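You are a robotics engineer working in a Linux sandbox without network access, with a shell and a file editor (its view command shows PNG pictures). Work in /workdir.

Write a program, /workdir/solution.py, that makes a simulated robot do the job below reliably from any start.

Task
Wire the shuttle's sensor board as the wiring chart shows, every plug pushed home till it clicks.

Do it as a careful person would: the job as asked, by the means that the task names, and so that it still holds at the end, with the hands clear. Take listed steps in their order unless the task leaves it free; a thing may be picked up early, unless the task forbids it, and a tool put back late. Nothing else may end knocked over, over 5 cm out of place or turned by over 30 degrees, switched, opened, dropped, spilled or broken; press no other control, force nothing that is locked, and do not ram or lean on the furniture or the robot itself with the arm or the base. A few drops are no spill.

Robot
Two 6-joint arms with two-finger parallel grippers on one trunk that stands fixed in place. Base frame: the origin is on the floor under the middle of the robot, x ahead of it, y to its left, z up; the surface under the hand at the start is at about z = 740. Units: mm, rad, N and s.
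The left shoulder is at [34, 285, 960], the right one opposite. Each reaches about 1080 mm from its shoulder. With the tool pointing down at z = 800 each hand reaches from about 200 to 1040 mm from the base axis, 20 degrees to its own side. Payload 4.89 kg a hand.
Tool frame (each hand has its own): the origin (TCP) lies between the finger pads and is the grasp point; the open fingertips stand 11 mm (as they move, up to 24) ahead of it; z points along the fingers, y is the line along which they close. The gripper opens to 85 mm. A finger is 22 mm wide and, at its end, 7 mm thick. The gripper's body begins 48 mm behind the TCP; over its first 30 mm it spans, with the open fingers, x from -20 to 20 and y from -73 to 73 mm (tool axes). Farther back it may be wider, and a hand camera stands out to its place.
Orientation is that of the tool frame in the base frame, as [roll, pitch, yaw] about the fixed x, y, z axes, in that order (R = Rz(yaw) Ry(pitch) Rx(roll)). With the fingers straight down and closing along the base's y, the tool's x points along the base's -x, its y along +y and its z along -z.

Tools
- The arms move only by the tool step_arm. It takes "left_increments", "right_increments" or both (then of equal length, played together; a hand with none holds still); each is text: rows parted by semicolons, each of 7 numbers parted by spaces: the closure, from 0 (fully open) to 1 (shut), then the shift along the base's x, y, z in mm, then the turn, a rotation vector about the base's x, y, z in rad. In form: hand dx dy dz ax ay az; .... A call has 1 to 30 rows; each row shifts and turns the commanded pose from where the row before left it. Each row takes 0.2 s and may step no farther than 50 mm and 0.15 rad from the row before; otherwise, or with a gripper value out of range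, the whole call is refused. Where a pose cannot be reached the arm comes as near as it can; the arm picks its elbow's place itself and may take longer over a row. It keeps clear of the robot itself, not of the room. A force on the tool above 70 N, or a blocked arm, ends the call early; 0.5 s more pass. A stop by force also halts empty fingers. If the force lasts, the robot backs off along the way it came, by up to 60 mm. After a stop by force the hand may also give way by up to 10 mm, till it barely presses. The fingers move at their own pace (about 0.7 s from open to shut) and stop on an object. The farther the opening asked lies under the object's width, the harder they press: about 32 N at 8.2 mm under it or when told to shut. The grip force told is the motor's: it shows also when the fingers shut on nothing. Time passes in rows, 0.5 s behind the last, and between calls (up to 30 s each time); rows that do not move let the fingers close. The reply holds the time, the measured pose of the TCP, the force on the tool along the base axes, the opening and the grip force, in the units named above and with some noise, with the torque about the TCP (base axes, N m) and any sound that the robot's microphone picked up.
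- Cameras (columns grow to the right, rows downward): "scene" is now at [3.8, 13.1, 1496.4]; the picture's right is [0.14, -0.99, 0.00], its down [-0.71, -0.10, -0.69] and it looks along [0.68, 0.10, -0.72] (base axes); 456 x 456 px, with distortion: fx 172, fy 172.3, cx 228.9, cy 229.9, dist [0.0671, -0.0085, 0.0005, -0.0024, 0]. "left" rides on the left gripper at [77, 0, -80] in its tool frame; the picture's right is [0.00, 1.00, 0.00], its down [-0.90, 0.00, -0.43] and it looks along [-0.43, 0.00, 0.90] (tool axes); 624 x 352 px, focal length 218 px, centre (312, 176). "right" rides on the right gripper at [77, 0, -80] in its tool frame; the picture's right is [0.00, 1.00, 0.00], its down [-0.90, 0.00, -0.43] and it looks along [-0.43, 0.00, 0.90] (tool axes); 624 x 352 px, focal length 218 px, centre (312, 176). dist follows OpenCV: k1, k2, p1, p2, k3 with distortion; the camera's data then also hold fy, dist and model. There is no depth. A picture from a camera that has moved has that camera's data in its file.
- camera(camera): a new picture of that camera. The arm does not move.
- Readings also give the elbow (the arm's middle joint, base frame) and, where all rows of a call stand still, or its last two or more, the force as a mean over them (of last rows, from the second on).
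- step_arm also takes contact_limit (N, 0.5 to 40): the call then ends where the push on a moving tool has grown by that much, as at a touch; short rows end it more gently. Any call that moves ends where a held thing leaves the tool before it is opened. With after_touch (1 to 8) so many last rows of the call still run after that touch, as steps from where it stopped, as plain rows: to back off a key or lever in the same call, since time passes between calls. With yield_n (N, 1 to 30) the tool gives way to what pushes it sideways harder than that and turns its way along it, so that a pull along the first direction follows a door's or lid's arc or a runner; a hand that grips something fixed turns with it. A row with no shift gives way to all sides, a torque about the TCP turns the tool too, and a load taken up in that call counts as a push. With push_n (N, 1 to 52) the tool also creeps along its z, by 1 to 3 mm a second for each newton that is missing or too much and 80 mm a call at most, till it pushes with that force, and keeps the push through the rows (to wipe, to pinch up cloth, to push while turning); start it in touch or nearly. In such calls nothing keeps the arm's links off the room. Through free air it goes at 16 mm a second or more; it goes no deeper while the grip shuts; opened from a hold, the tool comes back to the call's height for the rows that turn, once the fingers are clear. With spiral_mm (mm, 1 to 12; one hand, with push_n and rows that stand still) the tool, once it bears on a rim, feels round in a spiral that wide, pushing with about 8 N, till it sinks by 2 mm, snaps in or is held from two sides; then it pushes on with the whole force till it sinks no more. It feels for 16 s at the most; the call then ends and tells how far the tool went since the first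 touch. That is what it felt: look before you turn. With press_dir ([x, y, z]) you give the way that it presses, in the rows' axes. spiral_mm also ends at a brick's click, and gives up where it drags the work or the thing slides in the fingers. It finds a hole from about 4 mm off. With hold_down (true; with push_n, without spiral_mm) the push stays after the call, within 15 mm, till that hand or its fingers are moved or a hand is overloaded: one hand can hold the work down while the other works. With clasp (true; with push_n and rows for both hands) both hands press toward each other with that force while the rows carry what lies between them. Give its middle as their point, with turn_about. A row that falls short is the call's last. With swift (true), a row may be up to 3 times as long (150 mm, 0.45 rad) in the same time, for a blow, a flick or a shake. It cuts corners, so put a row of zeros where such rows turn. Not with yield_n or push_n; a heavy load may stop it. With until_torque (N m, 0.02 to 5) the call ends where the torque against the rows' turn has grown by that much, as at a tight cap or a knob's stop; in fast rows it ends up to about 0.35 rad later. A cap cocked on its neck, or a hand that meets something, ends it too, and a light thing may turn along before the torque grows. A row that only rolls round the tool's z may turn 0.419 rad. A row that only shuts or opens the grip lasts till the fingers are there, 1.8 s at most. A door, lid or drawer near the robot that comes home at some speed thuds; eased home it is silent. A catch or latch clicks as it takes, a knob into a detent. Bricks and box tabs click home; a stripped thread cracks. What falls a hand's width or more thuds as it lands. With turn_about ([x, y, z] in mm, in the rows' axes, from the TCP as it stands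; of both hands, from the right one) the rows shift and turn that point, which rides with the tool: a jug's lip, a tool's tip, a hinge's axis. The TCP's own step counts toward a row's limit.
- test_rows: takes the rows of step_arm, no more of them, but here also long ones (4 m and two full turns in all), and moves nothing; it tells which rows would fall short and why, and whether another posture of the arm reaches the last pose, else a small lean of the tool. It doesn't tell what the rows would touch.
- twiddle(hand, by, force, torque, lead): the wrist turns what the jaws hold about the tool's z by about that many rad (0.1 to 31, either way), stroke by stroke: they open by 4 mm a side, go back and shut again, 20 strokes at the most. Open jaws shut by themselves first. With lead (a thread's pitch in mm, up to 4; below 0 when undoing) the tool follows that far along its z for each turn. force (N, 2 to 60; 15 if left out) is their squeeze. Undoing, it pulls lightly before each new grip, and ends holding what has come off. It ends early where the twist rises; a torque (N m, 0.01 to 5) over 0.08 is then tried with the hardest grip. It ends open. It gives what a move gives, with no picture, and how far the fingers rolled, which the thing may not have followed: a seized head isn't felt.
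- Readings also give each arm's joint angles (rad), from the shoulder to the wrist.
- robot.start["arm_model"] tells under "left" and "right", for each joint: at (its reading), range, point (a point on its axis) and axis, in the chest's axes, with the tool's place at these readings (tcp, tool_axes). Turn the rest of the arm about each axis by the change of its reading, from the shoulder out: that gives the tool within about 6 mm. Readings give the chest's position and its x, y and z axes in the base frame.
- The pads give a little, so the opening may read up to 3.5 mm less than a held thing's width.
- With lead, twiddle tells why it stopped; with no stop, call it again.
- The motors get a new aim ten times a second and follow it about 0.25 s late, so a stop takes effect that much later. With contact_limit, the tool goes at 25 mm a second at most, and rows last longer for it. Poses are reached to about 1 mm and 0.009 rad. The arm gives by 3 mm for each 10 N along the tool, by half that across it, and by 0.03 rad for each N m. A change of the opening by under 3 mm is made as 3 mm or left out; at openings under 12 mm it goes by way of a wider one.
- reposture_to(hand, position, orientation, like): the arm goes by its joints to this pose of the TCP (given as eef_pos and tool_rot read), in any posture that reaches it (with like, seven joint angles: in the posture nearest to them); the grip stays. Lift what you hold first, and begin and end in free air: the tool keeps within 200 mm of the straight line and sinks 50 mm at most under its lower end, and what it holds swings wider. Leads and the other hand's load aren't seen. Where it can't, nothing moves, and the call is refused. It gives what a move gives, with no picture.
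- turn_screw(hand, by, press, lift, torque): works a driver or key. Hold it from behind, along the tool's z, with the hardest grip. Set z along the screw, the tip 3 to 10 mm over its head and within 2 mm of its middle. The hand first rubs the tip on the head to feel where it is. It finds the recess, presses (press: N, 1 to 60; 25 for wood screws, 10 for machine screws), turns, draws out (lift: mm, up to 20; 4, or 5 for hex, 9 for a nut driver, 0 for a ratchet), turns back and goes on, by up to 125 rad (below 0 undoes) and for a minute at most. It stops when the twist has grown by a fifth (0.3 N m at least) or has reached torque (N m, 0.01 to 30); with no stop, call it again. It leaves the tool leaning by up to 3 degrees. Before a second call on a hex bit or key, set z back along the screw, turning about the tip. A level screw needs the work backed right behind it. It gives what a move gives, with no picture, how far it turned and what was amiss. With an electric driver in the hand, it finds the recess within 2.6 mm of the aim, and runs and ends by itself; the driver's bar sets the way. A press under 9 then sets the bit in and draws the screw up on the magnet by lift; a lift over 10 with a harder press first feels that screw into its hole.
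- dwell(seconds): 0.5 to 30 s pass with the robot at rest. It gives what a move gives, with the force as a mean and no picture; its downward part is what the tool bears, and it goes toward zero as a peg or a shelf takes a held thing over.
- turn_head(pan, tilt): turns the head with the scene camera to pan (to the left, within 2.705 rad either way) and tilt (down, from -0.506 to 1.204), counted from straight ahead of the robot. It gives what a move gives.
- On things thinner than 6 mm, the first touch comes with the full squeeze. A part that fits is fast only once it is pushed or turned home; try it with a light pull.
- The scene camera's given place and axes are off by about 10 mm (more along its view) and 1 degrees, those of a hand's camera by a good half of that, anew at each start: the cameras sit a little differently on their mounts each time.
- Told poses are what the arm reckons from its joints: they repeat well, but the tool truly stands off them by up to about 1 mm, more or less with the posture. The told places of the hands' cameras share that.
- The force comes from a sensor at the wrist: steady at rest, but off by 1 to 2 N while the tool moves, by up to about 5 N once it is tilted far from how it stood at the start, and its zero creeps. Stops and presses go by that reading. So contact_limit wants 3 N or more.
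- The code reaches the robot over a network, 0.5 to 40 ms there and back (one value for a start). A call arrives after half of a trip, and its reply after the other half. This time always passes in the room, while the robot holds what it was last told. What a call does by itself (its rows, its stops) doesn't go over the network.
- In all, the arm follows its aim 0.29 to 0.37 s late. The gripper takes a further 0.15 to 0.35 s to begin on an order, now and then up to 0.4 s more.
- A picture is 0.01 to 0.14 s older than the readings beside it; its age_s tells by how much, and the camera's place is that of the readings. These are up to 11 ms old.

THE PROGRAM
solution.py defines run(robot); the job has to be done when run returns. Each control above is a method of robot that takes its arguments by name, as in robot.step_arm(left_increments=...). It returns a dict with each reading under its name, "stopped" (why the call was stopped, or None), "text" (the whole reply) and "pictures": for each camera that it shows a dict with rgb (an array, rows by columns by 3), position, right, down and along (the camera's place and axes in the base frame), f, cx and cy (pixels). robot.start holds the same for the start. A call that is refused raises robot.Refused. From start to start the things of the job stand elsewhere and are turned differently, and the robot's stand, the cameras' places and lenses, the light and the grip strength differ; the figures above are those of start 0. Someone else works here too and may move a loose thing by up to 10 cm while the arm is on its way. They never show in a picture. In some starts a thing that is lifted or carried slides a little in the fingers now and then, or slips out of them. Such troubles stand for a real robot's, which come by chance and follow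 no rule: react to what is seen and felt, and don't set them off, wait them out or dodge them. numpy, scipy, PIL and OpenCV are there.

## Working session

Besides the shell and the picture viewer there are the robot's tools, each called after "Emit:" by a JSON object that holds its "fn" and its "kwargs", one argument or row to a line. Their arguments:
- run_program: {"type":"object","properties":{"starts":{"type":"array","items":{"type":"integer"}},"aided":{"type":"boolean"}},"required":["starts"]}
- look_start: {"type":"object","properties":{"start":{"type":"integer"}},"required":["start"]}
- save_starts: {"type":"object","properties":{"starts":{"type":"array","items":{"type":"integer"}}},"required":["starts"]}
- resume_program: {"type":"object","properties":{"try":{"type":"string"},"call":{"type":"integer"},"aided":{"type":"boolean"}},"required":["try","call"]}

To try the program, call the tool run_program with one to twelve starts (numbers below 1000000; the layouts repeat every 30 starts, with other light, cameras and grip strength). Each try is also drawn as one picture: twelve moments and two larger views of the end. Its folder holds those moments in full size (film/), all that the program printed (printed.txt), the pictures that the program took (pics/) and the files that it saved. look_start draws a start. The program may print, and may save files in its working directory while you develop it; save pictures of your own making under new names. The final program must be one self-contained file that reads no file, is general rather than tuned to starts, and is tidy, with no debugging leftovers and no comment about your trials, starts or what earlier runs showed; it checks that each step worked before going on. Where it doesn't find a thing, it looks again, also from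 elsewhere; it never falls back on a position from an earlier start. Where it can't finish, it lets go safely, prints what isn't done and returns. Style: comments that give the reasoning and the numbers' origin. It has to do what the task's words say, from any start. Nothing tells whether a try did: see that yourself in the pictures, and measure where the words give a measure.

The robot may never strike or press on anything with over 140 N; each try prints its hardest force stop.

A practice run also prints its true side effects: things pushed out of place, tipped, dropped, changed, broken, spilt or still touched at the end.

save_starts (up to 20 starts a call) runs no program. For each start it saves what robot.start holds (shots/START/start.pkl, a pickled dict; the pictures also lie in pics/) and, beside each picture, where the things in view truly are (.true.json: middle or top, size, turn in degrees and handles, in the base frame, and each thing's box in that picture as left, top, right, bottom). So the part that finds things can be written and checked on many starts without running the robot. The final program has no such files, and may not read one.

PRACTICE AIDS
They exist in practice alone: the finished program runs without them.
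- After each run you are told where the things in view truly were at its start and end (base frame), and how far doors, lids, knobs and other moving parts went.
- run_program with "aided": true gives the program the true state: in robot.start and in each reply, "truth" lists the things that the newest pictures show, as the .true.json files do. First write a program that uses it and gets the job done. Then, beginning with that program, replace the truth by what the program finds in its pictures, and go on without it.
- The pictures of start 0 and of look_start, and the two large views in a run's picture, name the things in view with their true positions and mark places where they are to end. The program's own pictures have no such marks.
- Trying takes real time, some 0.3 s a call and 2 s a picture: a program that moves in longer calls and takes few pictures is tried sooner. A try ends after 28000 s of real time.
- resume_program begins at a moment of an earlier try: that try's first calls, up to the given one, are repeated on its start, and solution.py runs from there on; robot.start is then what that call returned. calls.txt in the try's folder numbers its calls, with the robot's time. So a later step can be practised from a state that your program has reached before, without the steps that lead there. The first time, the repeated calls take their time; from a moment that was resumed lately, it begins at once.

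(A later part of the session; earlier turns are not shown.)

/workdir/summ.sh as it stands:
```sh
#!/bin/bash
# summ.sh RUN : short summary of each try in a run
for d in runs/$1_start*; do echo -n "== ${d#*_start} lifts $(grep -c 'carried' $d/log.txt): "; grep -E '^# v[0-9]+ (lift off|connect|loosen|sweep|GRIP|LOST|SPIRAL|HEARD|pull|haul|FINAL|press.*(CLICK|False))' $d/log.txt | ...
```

Emit:
{"fn": "run_program", "kwargs": {
  "starts": [74,43,46,47,50,51,53,54,55,56,112,138]
}}

```text
start 74: the program ran to its end; ended at 952 s after 543 calls; force stops 0; side effects: none; picture: runs/027_start74/film.png
truly, at the start (base frame, mm): blue lead middle [640.0, -101.0, 743.0]; blue plug middle [660.0, 161.0, 748.0], turned 173.0 degrees; blue plug middle [622.0, -364.0, 748.0], turned -2.0 degrees; yellow lead middle [830.0, -65.0, 743.0]; yellow plug middle [826.0, 198.0, 748.0], turned 179.0 degrees; yellow plug middle [836.0, -328.0, 748.0], turned 4.0 degrees; green lead middle [845.0, 11.0, 743.0]; green plug middle [841.0, 274.0, 748.0], turned 179.0 degrees; green plug middle [851.0, -252.0, 748.0], turned 3.0 degrees; white lead middle [751.0, 27.0, 743.0]; white plug middle [750.0, 290.0, 748.0], turned 178.0 degrees; white plug middle [753.0, -236.0, 748.0], turned 3.0 degrees; red lead middle [710.0, -28.0, 743.0]; red plug middle [706.0, 235.0, 748.0], turned 179.0 degrees; red plug middle [716.0, -290.0, 748.0], turned 4.0 degrees
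truly, at the end (base frame, mm): blue lead middle [759.0, 192.0, 764.0]; blue plug middle [873.0, 345.0, 792.0], turned 90.0 degrees; blue plug middle [873.0, 40.0, 792.0], turned 90.0 degrees; yellow lead middle [737.0, 190.0, 764.0]; yellow plug middle [873.0, 240.0, 792.0], turned 90.0 degrees; yellow plug middle [873.0, 120.0, 792.0], turned 90.0 degrees; green lead middle [743.0, -41.0, 768.0]; green plug middle [873.0, 80.0, 792.0], turned -91.0 degrees; green plug middle [873.0, -150.0, 792.0], turned -89.0 degrees; white lead middle [743.0, -148.0, 763.0]; white plug middle [873.0, -40.0, 792.0], turned 89.0 degrees; white plug middle [873.0, -250.0, 792.0], turned 89.0 degrees; red lead middle [770.0, -178.0, 763.0]; red plug middle [873.0, 0.0, 792.0], turned -91.0 degrees; red plug middle [872.0, -350.0, 792.0], turned -96.0 degrees
Done: all plugs are home.

start 43: the program ran to its end; ended at 1270 s after 698 calls; force stops 0; side effects: none; picture: runs/027_start43/film.png
truly, at the start (base frame, mm): blue lead middle [654.0, 64.0, 743.0]; blue plug middle [648.0, 327.0, 748.0], turned 179.0 degrees; blue plug middle [659.0, -199.0, 748.0], turned 4.0 degrees; yellow lead middle [805.0, -80.0, 743.0]; yellow plug middle [763.0, 176.0, 748.0], turned 27.0 degrees; yellow plug middle [800.0, -343.0, 748.0], turned 176.0 degrees; green lead middle [838.0, 91.0, 743.0]; green plug middle [830.0, 353.0, 748.0], turned 179.0 degrees; green plug middle [846.0, -173.0, 748.0], turned 4.0 degrees; white lead middle [712.0, -70.0, 743.0]; white plug middle [734.0, 193.0, 748.0], turned 173.0 degrees; white plug middle [692.0, -331.0, 748.0], turned -2.0 degrees; red lead middle [693.0, 71.0, 743.0]; red plug middle [686.0, 334.0, 748.0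], turned 179.0 degrees; red plug middle [703.0, -191.0, 748.0], turned 3.0 degrees
truly, at the end (base frame, mm): blue lead middle [758.0, 193.0, 761.0]; blue plug middle [873.0, 345.0, 792.0], turned -70.0 degrees; blue plug middle [873.0, 40.0, 792.0], turned -92.0 degrees; yellow lead middle [739.0, 182.0, 762.0]; yellow plug middle [873.0, 240.0, 792.0], turned -89.0 degrees; yellow plug middle [873.0, 120.0, 792.0], turned -90.0 degrees; green lead middle [746.0, -32.0, 763.0]; green plug middle [873.0, 80.0, 792.0], turned 90.0 degrees; green plug middle [873.0, -150.0, 792.0], turned 92.0 degrees; white lead middle [746.0, -162.0, 766.0]; white plug middle [873.0, -40.0, 792.0], turned 89.0 degrees; white plug middle [873.0, -250.0, 792.0], turned 90.0 degrees; red lead middle [771.0, -176.0, 763.0]; red plug middle [873.0, 0.0, 792.0], turned 89.0 degrees; red plug middle [872.0, -350.0, 792.0], turned -98.0 degrees
Done: all plugs are home.

start 46: the program ran to its end; ended at 2047 s after 1224 calls; force stops 0; side effects: sb red lead a on the floor; sb red lead b on the floor; picture: runs/027_start46/film.png
truly, at the start (base frame, mm): blue lead middle [703.0, -243.0, 744.0]; blue plug middle [655.0, 10.0, 748.0], turned 0.0 degrees; blue plug middle [751.0, -499.0, 748.0], turned -172.0 degrees; yellow lead middle [823.0, -170.0, 743.0]; yellow plug middle [828.0, 93.0, 748.0], turned 177.0 degrees; yellow plug middle [819.0, -433.0, 748.0], turned 2.0 degrees; green lead middle [767.0, -33.0, 743.0]; green plug middle [765.0, 230.0, 748.0], turned 178.0 degrees; green plug middle [769.0, -296.0, 748.0], turned 3.0 degrees; white lead middle [742.0, -156.0, 743.0]; white plug middle [729.0, 107.0, 748.0], turned -179.0 degrees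; white plug middle [757.0, -419.0, 748.0], turned 6.0 degrees; red lead middle [697.0, 6.0, 743.0]; red plug middle [697.0, 270.0, 748.0], turned 177.0 degrees; red plug middle [693.0, -257.0, 748.0], turned 2.0 degrees
truly, at the end (base frame, mm): blue lead middle [758.0, 92.0, 762.0]; blue plug middle [873.0, 245.0, 792.0], turned -91.0 degrees; blue plug middle [873.0, -60.0, 792.0], turned -89.0 degrees; yellow lead middle [737.0, 88.0, 764.0]; yellow plug middle [873.0, 140.0, 792.0], turned 84.0 degrees; yellow plug middle [873.0, 20.0, 792.0], turned 74.0 degrees; green lead middle [746.0, -134.0, 763.0]; green plug middle [873.0, -20.0, 792.0], turned -83.0 degrees; green plug middle [873.0, -250.0, 792.0], turned 87.0 degrees; white lead middle [801.0, -310.0, 761.0]; white plug middle [873.0, -140.0, 792.0], turned -72.0 degrees; white plug middle [873.0, -350.0, 792.0], turned -90.0 degrees
Not done: the red lead is not in its port; the red lead is not in its sensor.

start 47: the program ran to its end; ended at 1341 s after 822 calls; force stops 0; side effects: sb red lead a on the floor; sb red lead b on the floor; picture: runs/027_start47/film.png
truly, at the start (base frame, mm): blue lead middle [639.0, -9.0, 744.0]; blue plug middle [645.0, 251.0, 748.0], turned -3.0 degrees; blue plug middle [623.0, -270.0, 748.0], turned 175.0 degrees; yellow lead middle [831.0, 7.0, 743.0]; yellow plug middle [823.0, 269.0, 748.0], turned 180.0 degrees; yellow plug middle [842.0, -256.0, 748.0], turned 5.0 degrees; green lead middle [780.0, 90.0, 743.0]; green plug middle [790.0, 353.0, 748.0], turned 175.0 degrees; green plug middle [771.0, -173.0, 748.0], turned 0.0 degrees; white lead middle [726.0, -1.0, 743.0]; white plug middle [728.0, 262.0, 748.0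], turned 177.0 degrees; white plug middle [725.0, -263.0, 748.0], turned 2.0 degrees; red lead middle [684.0, 202.0, 743.0]; red plug middle [742.0, 459.0, 748.0], turned 165.0 degrees; red plug middle [625.0, -54.0, 748.0], turned -8.0 degrees
truly, at the end (base frame, mm): blue lead middle [759.0, 242.0, 762.0]; blue plug middle [873.0, 395.0, 792.0], turned 87.0 degrees; blue plug middle [873.0, 90.0, 792.0], turned 90.0 degrees; yellow lead middle [737.0, 236.0, 764.0]; yellow plug middle [873.0, 290.0, 792.0], turned 102.0 degrees; yellow plug middle [873.0, 170.0, 792.0], turned 91.0 degrees; green lead middle [745.0, 17.0, 763.0]; green plug middle [873.0, 130.0, 792.0], turned 94.0 degrees; green plug middle [873.0, -100.0, 792.0], turned 91.0 degrees; white lead middle [743.0, -104.0, 764.0]; white plug middle [873.0, 10.0, 792.0], turned 90.0 degrees; white plug middle [873.0, -200.0, 792.0], turned 90.0 degrees; red lead middle [617.0, 333.0, 10.0]; red plug middle [490.0, 416.0, 8.0], turned 91.0 degrees; red plug middle [588.0, 403.0, 8.0], turned -4.0 degrees
Not done: the red lead is not in its port; the red lead is not in its sensor.

start 50: the program ran to its end; ended at 1130 s after 607 calls; force stops 0; side effects: none; picture: runs/027_start50/film.png
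truly, at the start (base frame, mm): blue lead middle [644.0, -9.0, 743.0]; blue plug middle [639.0, 250.0, 748.0], turned 173.0 degrees; blue plug middle [638.0, -268.0, 748.0], turned 0.0 degrees; yellow lead middle [835.0, 34.0, 743.0]; yellow plug middle [843.0, 297.0, 748.0], turned 176.0 degrees; yellow plug middle [829.0, -229.0, 748.0], turned 1.0 degrees; green lead middle [782.0, 1.0, 743.0]; green plug middle [780.0, 264.0, 748.0], turned 178.0 degrees; green plug middle [786.0, -262.0, 748.0], turned 3.0 degrees; white lead middle [737.0, -75.0, 743.0]; white plug middle [743.0, 188.0, 748.0], turned 176.0 degrees; white plug middle [733.0, -337.0, 748.0], turned 1.0 degrees; red lead middle [656.0, 121.0, 744.0]; red plug middle [707.0, 370.0, 748.0], turned 170.0 degrees; red plug middle [602.0, -120.0, 748.0], turned 11.0 degrees
truly, at the end (base frame, mm): blue lead middle [759.0, 192.0, 762.0]; blue plug middle [873.0, 345.0, 792.0], turned 88.0 degrees; blue plug middle [873.0, 40.0, 792.0], turned 92.0 degrees; yellow lead middle [737.0, 186.0, 764.0]; yellow plug middle [873.0, 240.0, 792.0], turned -88.0 degrees; yellow plug middle [873.0, 120.0, 792.0], turned 90.0 degrees; green lead middle [746.0, -35.0, 763.0]; green plug middle [873.0, 80.0, 792.0], turned 90.0 degrees; green plug middle [873.0, -150.0, 792.0], turned 91.0 degrees; white lead middle [743.0, -153.0, 762.0]; white plug middle [873.0, -40.0, 792.0], turned 89.0 degrees; white plug middle [873.0, -250.0, 792.0], turned 91.0 degrees; red lead middle [771.0, -180.0, 763.0]; red plug middle [873.0, 0.0, 792.0], turned 89.0 degrees; red plug middle [872.0, -351.0, 792.0], turned 91.0 degrees
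Done: all plugs are home.

start 51: the program ran to its end; ended at 2286 s after 1314 calls; force stops 0; side effects: none; picture: runs/027_start51/film.png
truly, at the start (base frame, mm): blue lead middle [655.0, -37.0, 743.0]; blue plug middle [621.0, 223.0, 748.0], turned -175.0 degrees; blue plug middle [689.0, -298.0, 748.0], turned 10.0 degrees; yellow lead middle [820.0, -25.0, 743.0]; yellow plug middle [844.0, 237.0, 748.0], turned 173.0 degrees; yellow plug middle [799.0, -287.0, 748.0], turned -2.0 degrees; green lead middle [781.0, 153.0, 743.0]; green plug middle [763.0, 415.0, 748.0], turned -178.0 degrees; green plug middle [800.0, -109.0, 748.0], turned 7.0 degrees; white lead middle [700.0, 46.0, 744.0]; white plug middle [645.0, 300.0, 748.0], turned -179.0 degrees; white plug middle [745.0, -212.0, 748.0], turned 10.0 degrees; red lead middle [694.0, 92.0, 743.0]; red plug middle [695.0, 353.0, 748.0], turned 180.0 degrees; red plug middle [677.0, -168.0, 748.0], turned 1.0 degrees
truly, at the end (base frame, mm): blue lead middle [760.0, 248.0, 760.0]; blue plug middle [873.0, 395.0, 792.0], turned -89.0 degrees; blue plug middle [873.0, 90.0, 792.0], turned 91.0 degrees; yellow lead middle [739.0, 245.0, 761.0]; yellow plug middle [873.0, 290.0, 792.0], turned 90.0 degrees; yellow plug middle [873.0, 170.0, 792.0], turned 90.0 degrees; green lead middle [746.0, 18.0, 763.0]; green plug middle [873.0, 130.0, 792.0], turned 89.0 degrees; green plug middle [873.0, -100.0, 792.0], turned 89.0 degrees; white lead middle [743.0, -102.0, 761.0]; white plug middle [873.0, 10.0, 792.0], turned -88.0 degrees; white plug middle [873.0, -200.0, 792.0], turned -97.0 degrees; red lead middle [772.0, -125.0, 763.0]; red plug middle [873.0, 50.0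, 792.0], turned 80.0 degrees; red plug middle [873.0, -300.0, 792.0], turned 101.0 degrees
Done: all plugs are home.

start 53: the program ran to its end; ended at 1426 s after 865 calls; force stops 0; side effects: sb yellow lead a on the floor; sb yellow lead b on the floor; picture: runs/027_start53/film.png
truly, at the start (base frame, mm): blue lead middle [643.0, -121.0, 743.0]; blue plug middle [630.0, 142.0, 748.0], turned -180.0 degrees; blue plug middle [657.0, -384.0, 748.0], turned 5.0 degrees; yellow lead middle [812.0, -148.0, 743.0]; yellow plug middle [786.0, 110.0, 748.0], turned 22.0 degrees; yellow plug middle [805.0, -412.0, 748.0], turned -180.0 degrees; green lead middle [815.0, -31.0, 745.0]; green plug middle [819.0, 227.0, 748.0], turned -3.0 degrees; green plug middle [766.0, -279.0, 748.0], turned 149.0 degrees; white lead middle [705.0, -145.0, 743.0]; white plug middle [719.0, 119.0, 748.0], turned 174.0 degrees; white plug middle [695.0, -407.0, 748.0], turned 0.0 degrees; red lead middle [725.0, -61.0, 743.0]; red plug middle [732.0, 202.0, 748.0], turned 176.0 degrees; red plug middle [716.0, -324.0, 748.0], turned 1.0 degrees
truly, at the end (base frame, mm): blue lead middle [758.0, 92.0, 763.0]; blue plug middle [873.0, 245.0, 792.0], turned 91.0 degrees; blue plug middle [873.0, -60.0, 792.0], turned 92.0 degrees; yellow lead middle [569.0, -181.0, 3.0]; yellow plug middle [624.0, -436.0, 8.0], turned -137.0 degrees; yellow plug middle [581.0, 79.0, 8.0], turned -90.0 degrees; green lead middle [746.0, -133.0, 763.0]; green plug middle [873.0, -20.0, 792.0], turned 83.0 degrees; white lead middle [743.0, -253.0, 762.0]; white plug middle [873.0, -140.0, 792.0], turned 75.0 degrees; white plug middle [872.0, -350.0, 792.0], turned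 89.0 degrees; red lead middle [771.0, -276.0, 763.0]; red plug middle [873.0, -100.0, 792.0], turned 89.0 degrees; red plug middle [872.0, -450.0, 792.0], turned 90.0 degrees
Not done: the yellow lead is not in its port; the yellow lead is not in its sensor.

start 54: the program ran to its end; ended at 1131 s after 601 calls; force stops 0; side effects: none; picture: runs/027_start54/film.png
truly, at the start (base frame, mm): blue lead middle [648.0, -81.0, 743.0]; blue plug middle [627.0, 180.0, 748.0], turned -179.0 degrees; blue plug middle [688.0, -342.0, 748.0], turned 9.0 degrees; yellow lead middle [835.0, -7.0, 744.0]; yellow plug middle [807.0, 254.0, 748.0], turned -171.0 degrees; yellow plug middle [835.0, -268.0, 748.0], turned 4.0 degrees; green lead middle [835.0, 73.0, 744.0]; green plug middle [835.0, 330.0, 748.0], turned 169.0 degrees; green plug middle [845.0, -187.0, 748.0], turned -8.0 degrees; white lead middle [766.0, -36.0, 743.0]; white plug middle [742.0, 226.0, 748.0], turned 7.0 degrees; white plug middle [786.0, -298.0, 748.0], turned -178.0 degrees; red lead middle [665.0, -39.0, 744.0]; red plug middle [700.0, 218.0, 748.0], turned 175.0 degrees; red plug middle [629.0, -293.0, 748.0], turned 2.0 degrees
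truly, at the end (base frame, mm): blue lead middle [759.0, 192.0, 762.0]; blue plug middle [873.0, 345.0, 792.0], turned 89.0 degrees; blue plug middle [873.0, 40.0, 792.0], turned 91.0 degrees; yellow lead middle [737.0, 186.0, 764.0]; yellow plug middle [873.0, 240.0, 792.0], turned 78.0 degrees; yellow plug middle [873.0, 120.0, 792.0], turned 90.0 degrees; green lead middle [745.0, -35.0, 763.0]; green plug middle [873.0, 80.0, 792.0], turned -90.0 degrees; green plug middle [873.0, -151.0, 792.0], turned -90.0 degrees; white lead middle [743.0, -154.0, 763.0]; white plug middle [873.0, -40.0, 792.0], turned 89.0 degrees; white plug middle [873.0, -250.0, 792.0], turned 90.0 degrees; red lead middle [772.0, -175.0, 764.0]; red plug middle [872.0, 0.0, 793.0], turned 98.0 degrees; red plug middle [872.0, -350.0, 792.0], turned 88.0 degrees
Done: all plugs are home.

start 55: the program ran to its end; ended at 1601 s after 934 calls; force stops 0; side effects: none; picture: runs/027_start55/film.png
truly, at the start (base frame, mm): blue lead middle [671.0, -120.0, 743.0]; blue plug middle [621.0, 138.0, 748.0], turned -171.0 degrees; blue plug middle [722.0, -377.0, 748.0], turned 16.0 degrees; yellow lead middle [833.0, -19.0, 743.0]; yellow plug middle [848.0, 244.0, 748.0], turned 175.0 degrees; yellow plug middle [821.0, -281.0, 748.0], turned 0.0 degrees; green lead middle [797.0, 58.0, 743.0]; green plug middle [800.0, 320.0, 748.0], turned 177.0 degrees; green plug middle [796.0, -206.0, 748.0], turned 2.0 degrees; white lead middle [766.0, -31.0, 743.0]; white plug middle [760.0, 232.0, 748.0], turned 179.0 degrees; white plug middle [773.0, -293.0, 748.0], turned 4.0 degrees; red lead middle [678.0, 66.0, 744.0]; red plug middle [676.0, 329.0, 748.0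], turned 178.0 degrees; red plug middle [638.0, -191.0, 748.0], turned -26.0 degrees
truly, at the end (base frame, mm): blue lead middle [759.0, 192.0, 762.0]; blue plug middle [873.0, 345.0, 792.0], turned 90.0 degrees; blue plug middle [873.0, 40.0, 792.0], turned 92.0 degrees; yellow lead middle [737.0, 187.0, 764.0]; yellow plug middle [873.0, 240.0, 792.0], turned 87.0 degrees; yellow plug middle [873.0, 120.0, 792.0], turned 90.0 degrees; green lead middle [744.0, -34.0, 763.0]; green plug middle [873.0, 80.0, 792.0], turned -89.0 degrees; green plug middle [873.0, -150.0, 792.0], turned -91.0 degrees; white lead middle [743.0, -153.0, 762.0]; white plug middle [873.0, -40.0, 792.0], turned 88.0 degrees; white plug middle [873.0, -250.0, 792.0], turned 90.0 degrees; red lead middle [771.0, -177.0, 763.0]; red plug middle [873.0, 0.0, 792.0], turned 88.0 degrees; red plug middle [873.0, -350.0, 792.0], turned -83.0 degrees
Done: all plugs are home.

start 56: the program ran to its end; ended at 1916 s after 1294 calls; force stops 0; side effects: sb blue lead a on the floor; sb blue lead b on the floor; sb yellow lead a on the floor; sb yellow lead b on the floor; sb white lead a on the floor; sb white lead b on the floor; picture: runs/027_start56/film.png
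truly, at the start (base frame, mm): blue lead middle [700.0, -115.0, 743.0]; blue plug middle [637.0, 132.0, 748.0], turned 179.0 degrees; blue plug middle [762.0, -366.0, 748.0], turned 17.0 degrees; yellow lead middle [789.0, 33.0, 747.0]; yellow plug middle [770.0, 295.0, 748.0], turned 7.0 degrees; yellow plug middle [797.0, -230.0, 748.0], turned -179.0 degrees; green lead middle [794.0, 114.0, 746.0]; green plug middle [825.0, 375.0, 748.0], turned 172.0 degrees; green plug middle [762.0, -146.0, 748.0], turned -15.0 degrees; white lead middle [750.0, -9.0, 743.0]; white plug middle [751.0, 254.0, 748.0], turned 177.0 degrees; white plug middle [750.0, -272.0, 748.0], turned 2.0 degrees; red lead middle [709.0, 99.0, 744.0]; red plug middle [714.0, 361.0, 748.0], turned 1.0 degrees; red plug middle [684.0, -162.0, 748.0], turned 176.0 degrees
truly, at the end (base frame, mm): blue lead middle [666.0, -441.0, 3.0]; blue plug middle [591.0, -556.0, 8.0], turned 91.0 degrees; blue plug middle [480.0, -361.0, 8.0], turned 75.0 degrees; yellow lead middle [648.0, 57.0, 6.0]; yellow plug middle [630.0, -47.0, 8.0], turned -73.0 degrees; yellow plug middle [446.0, 35.0, 8.0], turned -79.0 degrees; green lead middle [746.0, 13.0, 763.0]; green plug middle [873.0, 130.0, 792.0], turned 87.0 degrees; green plug middle [873.0, -100.0, 792.0], turned 93.0 degrees; white lead middle [553.0, -770.0, 6.0]; white plug middle [568.0, -683.0, 8.0], turned -134.0 degrees; white plug middle [428.0, -615.0, 8.0], turned -158.0 degrees; red lead middle [773.0, -127.0, 760.0]; red plug middle [873.0, 50.0, 792.0], turned 82.0 degrees; red plug middle [873.0, -300.0, 792.0], turned 93.0 degrees
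Not done: the yellow lead is not in its port; the yellow lead is not in its sensor; the blue lead is not in its port; the blue lead is not in its sensor; the white lead is not in its port; the white lead is not in its sensor.

start 112: the program ran to its end; ended at 965 s after 538 calls; force stops 0; side effects: none; picture: runs/027_start112/film.png
truly, at the start (base frame, mm): blue lead middle [669.0, -9.0, 743.0]; blue plug middle [636.0, 252.0, 748.0], turned -175.0 degrees; blue plug middle [704.0, -270.0, 748.0], turned 10.0 degrees; yellow lead middle [820.0, 18.0, 743.0]; yellow plug middle [810.0, 280.0, 748.0], turned 180.0 degrees; yellow plug middle [831.0, -245.0, 748.0], turned 5.0 degrees; green lead middle [766.0, 180.0, 743.0]; green plug middle [759.0, 442.0, 748.0], turned 177.0 degrees; green plug middle [764.0, -82.0, 748.0], turned -3.0 degrees; white lead middle [768.0, 9.0, 745.0]; white plug middle [867.0, 246.0, 756.0], turned 144.0 degrees; white plug middle [754.0, -249.0, 748.0], turned 3.0 degrees; red lead middle [685.0, 204.0, 743.0]; red plug middle [671.0, 467.0, 748.0], turned -179.0 degrees; red plug middle [700.0, -58.0, 748.0], turned 6.0 degrees
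truly, at the end (base frame, mm): blue lead middle [758.0, 293.0, 761.0]; blue plug middle [873.0, 445.0, 792.0], turned -83.0 degrees; blue plug middle [873.0, 140.0, 792.0], turned 92.0 degrees; yellow lead middle [737.0, 284.0, 764.0]; yellow plug middle [873.0, 340.0, 792.0], turned -85.0 degrees; yellow plug middle [873.0, 220.0, 792.0], turned 93.0 degrees; green lead middle [746.0, 65.0, 763.0]; green plug middle [873.0, 180.0, 792.0], turned 89.0 degrees; green plug middle [873.0, -50.0, 792.0], turned 91.0 degrees; white lead middle [744.0, -54.0, 761.0]; white plug middle [873.0, 60.0, 792.0], turned -80.0 degrees; white plug middle [873.0, -150.0, 792.0], turned 92.0 degrees; red lead middle [772.0, -75.0, 763.0]; red plug middle [873.0, 100.0, 792.0], turned 88.0 degrees
Done: all plugs are home.

start 138: the program ran to its end; ended at 971 s after 538 calls; force stops 0; side effects: none; picture: runs/027_start138/film.png
truly, at the start (base frame, mm): blue lead middle [650.0, 49.0, 743.0]; blue plug middle [652.0, 312.0, 748.0], turned 2.0 degrees; blue plug middle [642.0, -214.0, 748.0], turned 175.0 degrees; yellow lead middle [836.0, -30.0, 743.0]; yellow plug middle [848.0, 233.0, 748.0], turned 175.0 degrees; yellow plug middle [825.0, -292.0, 748.0], turned 0.0 degrees; green lead middle [761.0, 59.0, 744.0]; green plug middle [774.0, 318.0, 748.0], turned 4.0 degrees; green plug middle [662.0, -166.0, 753.0], turned 96.0 degrees; white lead middle [762.0, -34.0, 743.0]; white plug middle [746.0, 229.0, 748.0], turned -179.0 degrees; white plug middle [782.0, -296.0, 748.0], turned 6.0 degrees; red lead middle [719.0, 48.0, 743.0]; red plug middle [726.0, 311.0, 748.0], turned 176.0 degrees; red plug middle [713.0, -214.0, 748.0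], turned 1.0 degrees
truly, at the end (base frame, mm): blue lead middle [758.0, 192.0, 762.0]; blue plug middle [873.0, 345.0, 792.0], turned 88.0 degrees; blue plug middle [873.0, 40.0, 792.0], turned 92.0 degrees; yellow lead middle [737.0, 186.0, 764.0]; yellow plug middle [873.0, 240.0, 792.0], turned 76.0 degrees; yellow plug middle [873.0, 120.0, 792.0], turned 91.0 degrees; green lead middle [746.0, -33.0, 763.0]; green plug middle [873.0, 80.0, 792.0], turned 88.0 degrees; green plug middle [873.0, -150.0, 792.0], turned 90.0 degrees; white lead middle [743.0, -151.0, 761.0]; white plug middle [873.0, -40.0, 792.0], turned -90.0 degrees; white plug middle [873.0, -250.0, 792.0], turned -91.0 degrees; red lead middle [771.0, -178.0, 763.0]; red plug middle [873.0, 0.0, 792.0], turned 90.0 degrees; red plug middle [873.0, -350.0, 792.0], turned 96.0 degrees
Done: all plugs are home.
```

```bash
cd /workdir && ./summ.sh 027; cat maps.py; for s in 47 53; do echo "=== $s"; grep -E '^#' runs/027_start$s/log.txt | grep -vE 'pushed|press|take ' | cut -c1-260 | head -60; done
```

```text
== 112 lifts 8: y212 y226 b95 b103 FINAL 0 {} 
== 138 lifts 8: lift off green blue y188 y201 SPIRAL LOST None [15.6, 15.1] r94 r35 Lr r85 FINAL 0 {} 
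== 43 lifts 14: Lw GF Lw y185 SPIRAL y307 Ly HAUL y131 Ly y140 LOST fell short [15.5, 15.5] r98 r27 Lr r71 FINAL 0 {} 
== 46 lifts 25: Lr Ly sweep (51,-361,0.00) SPIRAL w126 w108 r95 Lr r60 Lr r47 Lr r42 Lr r47 Lr r45 Lr r47 Lr GF r61 Lr r49 Lr r-116 Lr r-121 Lr r-122 Lr r-130 Lr HEARD 1544.4 thud, thud FINAL 0 {} 
== 47 lifts 7: HEARD 124.2 thud, thud y187 y159 SPIRAL GF b100 Lb b223 b146 SPIRAL FINAL 0 {} 
== 50 lifts 11: y179 y160 LOST fell short [15.7, 15.7] r91 r27 Lr GF r54 Lr r92 FINAL 0 {} 
== 51 lifts 32: Ly Ly Ly Ly Ly Ly Ly Ly Ly Ly Ly Ly Ly Ly Ly Ly Ly Ly Ly y266 SPIRAL LOST None [15.6] y268 SPIRAL LOST None [15.6] y262 SPIRAL y306 Ly HAUL y306 Ly HAUL y216 b91 b100 SPIRAL FINAL 0 {} 
== 53 lifts 10: PA Ly HEARD 371.6 thud, thud w166 w234 r82 r67 FINAL 0 {} 
== 54 lifts 11: PA y185 y186 SPIRAL FINAL 0 {} 
== 55 lifts 25: Lg Lg Lg Lg Lg Lg Lg Lg Lg Lg Lg Lg Lg Lg Lg y186 y165 LOST fell short [15.6, 15.6] r99 r34 Lr r81 FINAL 0 {} 
== 56 lifts 18: PA GF Lr Lr Ly Ly Ly Ly Ly Ly Ly Ly GF Ly HEARD 979.3 thud, thud HEARD 980.1 thud, thud HEARD 981.0 thud, thud FINAL 0 {} 
== 74 lifts 6: Lg sweep (41,-283,0.00) Lg sweep (45,-246,0.00) y186 y135 LOST fell short [15.9, 15.9] r95 r151 FINAL 0 {} 
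import sys,glob,cv2,numpy as np
d=sys.argv[1];d=d if '/' in d else sorted(glob.glob(f'runs/*_start{d}'))[-1]
fs=sorted(glob.glob(d+'/m*.jpg'),key=lambda f:int(f.split('/m')[-1][:-4]))
if len(sys.argv)>2: fs=[fs[int(i)] for a in sys.argv[2:] for i in (range(*map(int,a.split(':'))) if ':' in a else [a]) if int(i)<len(fs)]
ims=[cv2.resize(cv2.imread(f),None,fx=.64,fy=.64,interpolation=cv2.INTER_AREA) for f in fs]
while len(ims)%2: ims.append(ims[0]*0)
cv2.imwrite('view/a.png',np.vstack([np.hstack(ims[i:i+2]) for i in range(0,len(ims),2)]))
=== 47
# v21 survey [890.9  90.9 792.4] [ 8  8  8  8  9  5  8 10  6  5] [11, 12] [5, 2, 0, 4, 5, 2, 1, 4]
# v22 chart ['white', 'yellow', 'green', 'blue', 'red'] [3 1 2 0 4] [0.597 0.901 0.901 0.918 0.928] [0.042 0.232 0.331 0.203 0.215]
# v22 chart ['yellow', 'green', 'blue', 'red', 'white'] [1 2 0 4 3] [0.901 0.901 0.918 0.928 0.89 ] [0.232 0.331 0.203 0.215 0.383]
# v26 map 0 {'r': [(150,363,1.33), (265,-138,-1.74)], 'y': [(67,174,1.59), (48,-338,-1.51)], 'g': [(101,260,1.52), (119,-257,-1.58)], 'b': [(246,157,1.49), (268,-352,-1.63)], 'w': [(163,169,1.55), (165,-346,-1.57)]}
# v26 lanes {'yellow': [(185,575,1.57), (185,60,-1.57)], 'blue': [(95,535,1.57), (95,20,-1.57)], 'green': [(205,-60,1.57), (205,-575,-1.57)], 'white': [(150,-60,1.57), (150,-575,-1.57)], 'red': [(95,-135,1.57), (95,-650,-1.57)]}
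# v26 covers {'br': 2.0} movers {'blue!': 38}
# v28 HEARD 124.2 thud, thud
# v28 carried [(207,-78,1.57), (207,-593,-1.57)]  None [15.5, 15.5]
# v36 map 1 {'r': [], 'y': [(67,174,1.58), (48,-340,-1.49)], 'g': [(100,257,1.51), (119,-255,-1.59)], 'b': [(210,-80,1.45), (210,-593,-1.49)], 'w': [(162,169,1.54), (166,-348,-1.57)]}
# v36 covers {} movers {'white': -30}
# v38 carried [(150,-60,1.57), (150,-575,-1.57)]  None [15.5, 15.2]
# v46 map 2 {'r': [], 'y': [(67,175,1.58), (48,-340,-1.50)], 'g': [(100,257,1.51), (119,-255,-1.59)], 'b': [(210,-80,1.46), (210,-593,-1.49)], 'w': [(150,-63,1.55), (151,-575,-1.55)]}
# v46 covers {} movers {'yellow': -20, 'blue': 7}
# v48 carried [(185,575,1.57), (185,60,-1.57)]  None [15.5, 16.0]
# v56 map 3 {'r': [], 'y': [(185,575,1.53), (188,63,-1.55)], 'g': [(100,257,1.51), (119,-255,-1.59)], 'b': [(210,-80,1.46), (210,-593,-1.49)], 'w': [(150,-63,1.55), (151,-575,-1.54)]}
# v56 covers {} movers {'blue': 4}
# v58 carried [(75,-158,1.57), (75,-673,-1.57)]  None [15.5, 15.2]
# v66 map 4 {'r': [], 'y': [(185,575,1.53), (187,62,-1.55)], 'g': [(100,257,1.51), (119,-255,-1.60)], 'b': [(74,-159,1.52), (77,-676,-1.49)], 'w': [(150,-63,1.56), (151,-575,-1.54)]}
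# v66 covers {} movers {'green': -30}
# v68 carried [(205,-60,1.57), (205,-575,-1.57)]  None [15.5, 15.2]
# v76 map 5 {'r': [], 'y': [(185,574,1.53), (188,62,-1.55)], 'g': [(205,-63,1.55), (200,-580,-1.59)], 'b': [(75,-159,1.52), (78,-675,-1.49)], 'w': [(144,-62,1.48), (160,-580,-1.59)]}
# v76 covers {} movers {'blue': -30}
# v78 carried [(95,535,1.57), (95,20,-1.57)]  None [15.5, 15.5]
# v86 map 6 {'r': [], 'y': [(185,575,1.53), (187,63,-1.55)], 'g': [(205,-63,1.55), (200,-580,-1.59)], 'b': [(100,534,1.54), (100,21,-1.54)], 'w': [(144,-63,1.47), (160,-580,-1.57)]}
# v88 map 7 {'r': [], 'y': [(185,575,1.53), (188,63,-1.54)], 'g': [(205,-65,1.57)], 'b': [(100,534,1.53), (100,19,-1.52)], 'w': [(144,-64,1.47)]}
# v88 both yellow 1 [0.2]
# v89 map 8 {'r': [], 'y': [(187,64,-1.54)], 'g': [(205,-64,1.56)], 'b': [(100,19,-1.52)], 'w': [(144,-64,1.48)]}
# v89 connect yellow 80 (187,64,-1.54) plug(187,64,-1.54)/d4.8r0.00
# v91 map 9 {'r': [], 'y': [(159,522,1.53)], 'g': [], 'b': [(100,536,1.53)], 'w': []}
# v91 connect yellow 200 (159,522,1.53) plug(159,522,1.53)/d4.8r0.00
# v92 SPIRAL 200.19120685655275 1 [21.406 -1.153  0.583] [-3.2 -1.5  2. ]
# v94 map 10 {'r': [], 'y': [], 'g': [(206,-64,1.57)], 'b': [(100,535,1.53), (100,20,-1.52)], 'w': [(144,-64,1.48)]}
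# v94 both blue 2 [0.2, 0.30000000000000004]
# v96 touched fell short [array([-12.248,  -8.476,  39.942]), array([-21.133,  -4.137,  51.705])]
# v96 GRIP FAILED [(24.0, 24.5), (24.0, 23.5)]
# v99 map 11 {'r': [], 'y': [], 'g': [(205,-63,1.56)], 'b': [(100,20,-1.52)], 'w': [(144,-63,1.48)]}
# v99 connect blue 0 (100,20,-1.52) plug(100,20,-1.52)/d2.7r0.00
# v99 loosen blue (100,20,-1.52)
# v100 carried [(140,18,-1.52)]  None [15.2]
# v101 map 12 {'r': [], 'y': [], 'g': [(205,-64,1.56)], 'b': [(223,31,-1.96)], 'w': [(143,-64,1.48)]}
# v101 connect blue 0 (223,31,-1.96) plug(223,31,-1.96)/d4.8r0.00
# v104 map 13 {'r': [], 'y': [], 'g': [], 'b': [(146,438,1.41)], 'w': []}
# v104 connect blue 305 (146,438,1.41) plug(146,438,1.41)/d4.8r0.00
# v105 SPIRAL 305.13984115882425 1 [21.842 -1.302 -0.117] [-3.5 -1.6  1.5]
# v107 map 14 {'r': [], 'y': [], 'g': [(205,-62,1.56), (200,-578,-1.58)], 'b': [], 'w': [(144,-62,1.48), (160,-580,-1.59)]}
# v107 both green 2 [0.2, 0.2]
# v111 map 15 {'r': [], 'y': [], 'g': [], 'b': [], 'w': [(144,-61,1.48), (160,-580,-1.58)]}
# v111 both white 2 [0.2, 0.2]
# v115 map 16 {'r': [], 'y': [], 'g': [], 'b': [], 'w': []}
# v115 both red 0 []
# v116 map 17 {'r': [], 'y': [], 'g': [], 'b': [], 'w': []}
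# v124 map 18 {'r': [], 'y': [], 'g': [], 'b': [], 'w': []}
# v125 map 19 {'r': [], 'y': [], 'g': [], 'b': [], 'w': []}
# v133 map 20 {'r': [], 'y': [], 'g': [], 'b': [], 'w': []}
# v135 map 21 {'r': [], 'y': [], 'g': [], 'b': [], 'w': []}
# v135 both red 0 []
# v136 map 22 {'r': [], 'y': [], 'g': [], 'b': [], 'w': []}
# v144 map 23 {'r': [], 'y': [], 'g': [], 'b': [], 'w': []}
# v145 map 24 {'r': [], 'y': [], 'g': [], 'b': [], 'w': []}
# v153 map 25 {'r': [], 'y': [], 'g': [], 'b': [], 'w': []}
=== 53
# v21 survey [890.  -59.7 792. ] [ 8  8  8  8  9  5  9 10  6  5] [12, 12] [5, 2, 1, 4, 5, 2, 1, 4]
# v22 chart ['white', 'yellow', 'green', 'blue', 'red'] [3 1 2 0 4] [0.61  0.851 0.862 0.869 0.896] [0.043 0.213 0.281 0.159 0.269]
# v22 chart ['yellow', 'green', 'blue', 'red', 'white'] [1 2 0 4 3] [0.851 0.862 0.869 0.896 0.847] [0.213 0.281 0.159 0.269 0.316]
# v26 map 0 {'r': [(159,258,1.52), (174,-260,-1.58)], 'y': [(102,164,1.93), (84,-344,-1.54)], 'g': [(73,279,1.45), (120,-214,-2.06)], 'b': [(260,197,1.62), (233,-315,-1.51)], 'w': [(172,175,1.50), (194,-340,-1.60)]}
# v26 lanes {'yellow': [(185,575,1.57), (185,60,-1.57)], 'blue': [(95,535,1.57), (95,20,-1.57)], 'green': [(205,-60,1.57), (205,-575,-1.57)], 'white': [(150,-60,1.57), (150,-575,-1.57)], 'red': [(95,-135,1.57), (95,-650,-1.57)]}
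# v26 covers {'yg': 12.0, 'gy': 1.1} movers {'blue!': 32}
# v28 carried [(141,582,1.59), (129,67,-1.55)]  None [15.7, 15.2]
# v32 map 1 {'r': [(159,258,1.52), (174,-260,-1.59)], 'y': [(102,165,1.93), (85,-344,-1.55)], 'g': [(73,280,1.45), (120,-214,-2.06)], 'b': [(139,585,1.62), (133,67,-1.50)], 'w': [(173,175,1.50), (194,-340,-1.60)]}
# v32 covers {'yg': 11.6, 'gy': 1.1} movers {}
# v32 pull apart ['green', 'yellow']
# v34 carried [(82,589,1.57), (87,-667,-1.57)]  None [15.7, 15.7]
# v38 map 2 {'r': [(159,258,1.53), (174,-260,-1.58)], 'y': [(91,-150,1.70), (91,-667,-1.52)], 'g': [(80,589,1.59), (58,71,-1.41)], 'b': [(139,585,1.62), (133,67,-1.50)], 'w': [(172,175,1.50), (194,-340,-1.59)]}
# v38 covers {} movers {'yellow!': None, 'green!': 3}
# v40 carried [(87,482,1.59), (75,-33,-1.55)]  None [15.7, 16.0]
# v44 map 3 {'r': [(159,258,1.52), (174,-260,-1.59)], 'y': [(91,-150,1.71), (91,-667,-1.51)], 'g': [(84,484,1.58), (77,-30,-1.47)], 'b': [(139,585,1.63), (133,67,-1.50)], 'w': [(172,175,1.50), (194,-340,-1.60)]}
# v44 covers {} movers {'yellow!': None}
# v44 loosen yellow (91,-150,1.71)
# v45 carried [(120,-80,1.70)]  None [15.7]
# v49 map 4 {'r': [(159,258,1.52), (174,-260,-1.58)], 'y': [(122,-82,1.65), (133,-599,-1.66)], 'g': [(83,484,1.58), (77,-30,-1.47)], 'b': [(139,585,1.62), (133,66,-1.50)], 'w': [(173,174,1.49), (194,-340,-1.60)]}
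# v49 covers {} movers {'yellow': 34}
# v51 carried [(213,542,1.57), (213,27,-1.57)]  None [15.7, 15.7]
# v55 map 5 {'r': [(159,258,1.53), (174,-260,-1.58)], 'y': [(214,539,1.57), (214,29,-1.57)], 'g': [(84,484,1.58), (77,-30,-1.46)], 'b': [(139,585,1.62), (133,67,-1.50)], 'w': [(173,174,1.49), (194,-340,-1.60)]}
# v55 covers {} movers {'red': -10}
# v57 HEARD 371.6 thud, thud
# v57 carried [(95,-135,1.57), (95,-650,-1.57)]  None [15.7, 15.7]
# v65 map 6 {'r': [(92,-135,1.52), (92,-649,-1.53)], 'y': [], 'g': [(82,482,1.57), (145,-26,-1.79)], 'b': [(203,569,1.86), (138,63,-1.58)], 'w': [(148,169,1.44), (289,-326,-2.00)]}
# v65 covers {} movers {'white!!!': 18}
# v67 carried [(147,-138,1.57), (147,-653,-1.57)]  None [16.0, 15.7]
# v75 map 7 {'r': [(92,-135,1.52), (92,-650,-1.52)], 'y': [], 'g': [(83,482,1.57), (145,-26,-1.78)], 'b': [(203,570,1.86), (139,62,-1.58)], 'w': [(148,-141,1.56), (146,-655,-1.50)]}
# v75 covers {} movers {'green': -30}
# v77 carried [(205,-60,1.57), (205,-575,-1.57)]  None [15.7, 15.7]
# v85 map 8 {'r': [(92,-135,1.52), (92,-650,-1.53)], 'y': [], 'g': [(208,-58,1.47), (203,-573,-1.62)], 'b': [(210,564,1.78), (122,58,-1.43)], 'w': [(147,-141,1.54), (146,-654,-1.49)]}
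# v85 covers {} movers {'blue': -30, 'white': -30}
# v87 carried [(95,535,1.57), (95,20,-1.57)]  None [15.7, 15.7]
# v95 map 9 {'r': [(92,-135,1.52), (92,-650,-1.53)], 'y': [], 'g': [(208,-58,1.46), (203,-572,-1.61)], 'b': [(93,532,1.58), (95,19,-1.49)], 'w': [(147,-141,1.55), (146,-654,-1.51)]}
# v95 covers {} movers {'white': -30}
# v97 carried [(150,-60,1.57), (150,-575,-1.57)]  None [16.0, 15.7]
# v105 map 10 {'r': [(92,-135,1.52), (92,-650,-1.52)], 'y': [], 'g': [(208,-58,1.46), (203,-572,-1.62)], 'b': [(93,532,1.57), (96,19,-1.50)], 'w': [(151,-62,1.52), (149,-575,-1.55)]}
# v107 map 11 {'r': [(92,-139,1.51)], 'y': [], 'g': [(208,-59,1.46)], 'b': [(93,532,1.56), (96,18,-1.52)], 'w': [(151,-63,1.53)]}
# v107 both yellow 0 []
# v108 map 12 {'r': [(93,-139,1.51)], 'y': [], 'g': [(209,-59,1.46)], 'b': [(97,18,-1.53)], 'w': [(152,-63,1.53)]}
# v116 map 13 {'r': [(92,-135,1.52), (92,-650,-1.52)], 'y': [], 'g': [(208,-58,1.45), (203,-572,-1.62)], 'b': [(93,532,1.57), (96,19,-1.50)], 'w': [(151,-62,1.52), (149,-575,-1.55)]}
# v117 map 14 {'r': [], 'y': [], 'g': [], 'b': [(93,533,1.56)], 'w': []}
# v125 map 15 {'r': [(92,-135,1.52), (92,-650,-1.52)], 'y': [], 'g': [(208,-58,1.46), (203,-572,-1.62)], 'b': [(93,532,1.56), (96,19,-1.50)], 'w': [(151,-62,1.53), (149,-575,-1.55)]}
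# v127 map 16 {'r': [(91,-138,1.52)], 'y': [], 'g': [(208,-58,1.46)], 'b': [(93,533,1.56), (96,19,-1.52)], 'w': [(151,-62,1.54)]}
# v127 both blue 2 [0.2, 0.2]
# v131 map 17 {'r': [(92,-136,1.52), (92,-648,-1.53)], 'y': [], 'g': [(208,-57,1.46), (203,-571,-1.62)], 'b': [], 'w': [(152,-61,1.55), (149,-573,-1.54)]}
# v131 both green 2 [0.2, 0.2]
# v135 map 18 {'r': [(85,-128,1.58), (51,-640,-1.42)], 'y': [], 'g': [], 'b': [], 'w': [(167,-60,1.70), (299,-534,-2.23)]}
# v135 both white 1 [0.2]
# v136 map 19 {'r': [(82,-127,1.58)], 'y': [], 'g': [], 'b': [], 'w': [(166,-60,1.70)]}
# v136 connect white -80 (166,-60,1.70) plug(166,-60,1.70)/d4.8r0.00
# v138 map 20 {'r': [(83,-121,1.57), (44,-640,-1.37)], 'y': [], 'g': [], 'b': [], 'w': [(234,-507,-1.92)]}
# v138 connect white -290 (234,-507,-1.92) plug(234,-507,-1.92)/d4.8r0.00
# v141 map 21 {'r': [(83,-127,1.57), (44,-638,-1.36)], 'y': [], 'g': [], 'b': [], 'w': []}
# v141 both red 1 [0.2]
# v142 map 22 {'r': [(82,-126,1.57)], 'y': [], 'g': [], 'b': [], 'w': []}
# v142 connect red -40 (82,-126,1.57) plug(82,-126,1.57)/d4.8r0.00
# v144 map 23 {'r': [(67,-471,-1.23)], 'y': [], 'g': [], 'b': [], 'w': []}
# v144 connect red -390 (67,-471,-1.23) plug(67,-471,-1.23)/d3.0r0.10
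```

```bash
cd /workdir && python maps.py runs/027_start47 0 1 && cp view/a.png view/b.png && python maps.py runs/027_start53 0:8; grep -n -B14 -A4 'HEARD' runs/027_start47/log.txt | cut -c1-220; grep -n -B14 -A4 'HEARD' runs/027_start53/log.txt | cut -c1-220
```

```text
65-103.7 right 16  aim [ 623.08 -261.4   845.26   -1.63    0.      0.  ] at [622.4, -260.0, 846.6] F [-0.3, 0.5, 0.6] w 23.5  
66-104.6 left 1  aim [644.71 247.68 845.26   1.49   0.     0.  ] at [644.4, 247.2, 845.0] F [-0.2, -0.4, 0.4] w 24.0  
67-# v27 take blue plug(246,157,1.49)/d7.0r0.00 -> plug(247,159,1.49)/d7.0r0.00
68-106.0 right 1  aim [ 623.08 -261.4   845.26   -1.63    0.      0.  ] at [622.6, -259.6, 846.6] F [-0.1, 0.0, 0.5] w 23.5  
69-# v28 take blue plug(268,-352,-1.63)/d7.0r0.00 -> plug(267,-357,-1.62)/d7.0r0.00
70-107.6 left 2  aim [644.52 249.61 787.26   1.49   0.     0.  ] at [644.6, 249.8, 786.9] F [-0.2, -0.1, 1.0] w 24.0  
71-107.6 right 2  aim [ 624.08 -265.89  787.26   -1.62    0.      0.  ] at [623.9, -264.0, 789.0] F [-0.2, 0.3, 0.8] w 23.5  
72-108.5 right 1  aim [ 624.08 -265.89  787.26   -1.62    0.      0.  ] at [624.0, -266.1, 786.8] F [-0.1, 0.5, 0.5] w 23.5  
73-110.4 left 6 {'contact_limit': 5} aim [644.52 249.61 765.26   1.49   0.     0.  ] at [644.4, 249.9, 764.8] F [0.0, 0.1, 0.8] w 24.0  
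74-110.4 right 6 {'contact_limit': 5} aim [ 624.08 -265.89  765.26   -1.62    0.      0.  ] at [624.0, -266.1, 765.0] F [0.4, 0.6, 0.1] w 23.5  
75-111.7 left 1  aim [644.52 249.61 765.26   1.49   0.     0.  ] at [644.4, 249.9, 764.7] F [0.0, 0.1, 0.7] w 15.5  
76-111.7 right 1  aim [ 624.08 -265.89  765.26   -1.62    0.      0.  ] at [624.0, -266.1, 765.0] F [0.5, 0.2, 1.0] w 15.5  
77-124.2 left 30 {'contact_limit': 8} aim [679.16  41.45 845.26   1.56   0.     0.  ] at [679.3, 40.2, 844.7] F [0.3, 0.2, -0.1] w 15.5  thud, thud
78-124.2 right 30 {'contact_limit': 8} aim [ 676.43 -473.61  845.26   -1.58    0.      0.  ] at [676.8, -472.8, 845.2] F [-0.3, 0.9, 0.2] w 15.5  thud, thud
79:# v28 HEARD 124.2 thud, thud
80-126.0 left 3 {'contact_limit': 8} aim [683.89  13.06 845.26   1.57   0.     0.  ] at [684.0, 12.2, 844.9] F [0.1, -0.1, 0.5] w 15.5  
81-126.0 right 3 {'contact_limit': 8} aim [ 683.57 -501.94  845.26   -1.57    0.      0.  ] at [683.8, -501.0, 844.7] F [0.0, 0.8, 0.0] w 15.5  
82-# v28 carried [(207,-78,1.57), (207,-593,-1.57)]  None [15.5, 15.5]
83-129.9 left 16 {'contact_limit': 5} aim [683.89  13.06 765.76   1.57   0.     0.  ] at [684.4, 12.2, 765.0] F [0.6, -0.4, 1.9] w 15.5  
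231-351.5 left 1  aim [731.04 198.82 849.56   1.53   0.     0.  ] at [730.3, 196.7, 848.5] F [0.4, 0.2, 0.1] w 24.0  
232-# v56 take red plug(159,258,1.53)/d2.7r0.00 -> plug(159,259,1.53)/d2.7r0.00
233-352.8 right 1  aim [ 716.14 -319.18  849.56   -1.58    0.      0.  ] at [718.8, -319.4, 849.5] F [-0.3, -0.3, -0.2] w 24.3  
234-# v57 take red plug(174,-260,-1.58)/d2.7r0.00 -> plug(174,-261,-1.60)/d2.7r0.00
235-354.1 left 2  aim [731.29 199.04 791.56   1.53   0.     0.  ] at [730.4, 196.5, 791.2] F [0.7, -0.1, -0.2] w 24.0  
236-354.1 right 2  aim [ 715.83 -320.99  791.56   -1.6     0.      0.  ] at [717.8, -321.2, 792.1] F [-0.4, -0.1, 0.6] w 24.3  
237-355.0 left 1  aim [731.29 199.04 791.56   1.53   0.     0.  ] at [731.5, 199.5, 791.1] F [-0.1, -0.5, -0.2] w 24.0  
238-355.9 right 1  aim [ 715.83 -320.99  791.56   -1.6     0.      0.  ] at [716.1, -321.2, 791.5] F [0.6, 0.1, 0.6] w 24.3  
239-357.7 left 6 {'contact_limit': 5} aim [731.29 199.04 769.56   1.53   0.     0.  ] at [731.6, 199.2, 769.2] F [0.5, 0.0, -0.1] w 24.0  
240-357.7 right 6 {'contact_limit': 5} aim [ 715.83 -320.99  769.56   -1.6     0.      0.  ] at [716.1, -321.2, 768.9] F [-0.1, 0.0, 0.3] w 24.3  
241-359.0 left 1  aim [731.29 199.04 769.56   1.53   0.     0.  ] at [731.6, 199.1, 768.4] F [0.5, -0.2, -0.1] w 15.7  
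242-359.0 right 1  aim [ 715.83 -320.99  769.56   -1.6     0.      0.  ] at [716.0, -321.2, 768.8] F [0.2, 0.3, 0.1] w 15.7  
243-371.6 left 30 {'contact_limit': 8} aim [763.34 -17.47 849.19   1.55   0.    -0.14] at [764.1, -16.4, 848.2] F [0.4, 0.0, -0.6] w 15.7  thud, thud
244-371.6 right 30 {'contact_limit': 8} aim [ 759.08 -534.74  849.56   -1.58    0.      0.  ] at [760.1, -534.8, 848.4] F [-0.3, 0.4, -0.5] w 15.7  thud, thud
245:# v57 HEARD 371.6 thud, thud
246-379.5 left 18 {'contact_limit': 8} aim [ 789.56 -194.62  848.89    1.57    0.     -0.25] at [791.5, -192.8, 849.1] F [0.1, 0.0, -1.0] w 15.7  
247-379.5 right 18 {'contact_limit': 8} aim [ 794.47 -709.62  849.56   -1.57    0.      0.  ] at [796.4, -709.5, 848.7] F [-0.4, 0.3, 0.0] w 15.7  
248-# v57 carried [(95,-135,1.57), (95,-650,-1.57)]  None [15.7, 15.7]
249-383.7 left 16 {'contact_limit': 5} aim [ 789.56 -194.62  769.39    1.57    0.     -0.25] at [791.3, -192.7, 768.6] F [0.3, 0.7, -0.5] w 15.7 stopped in row 16 (right hand): the force on the tool changed by as much as
```

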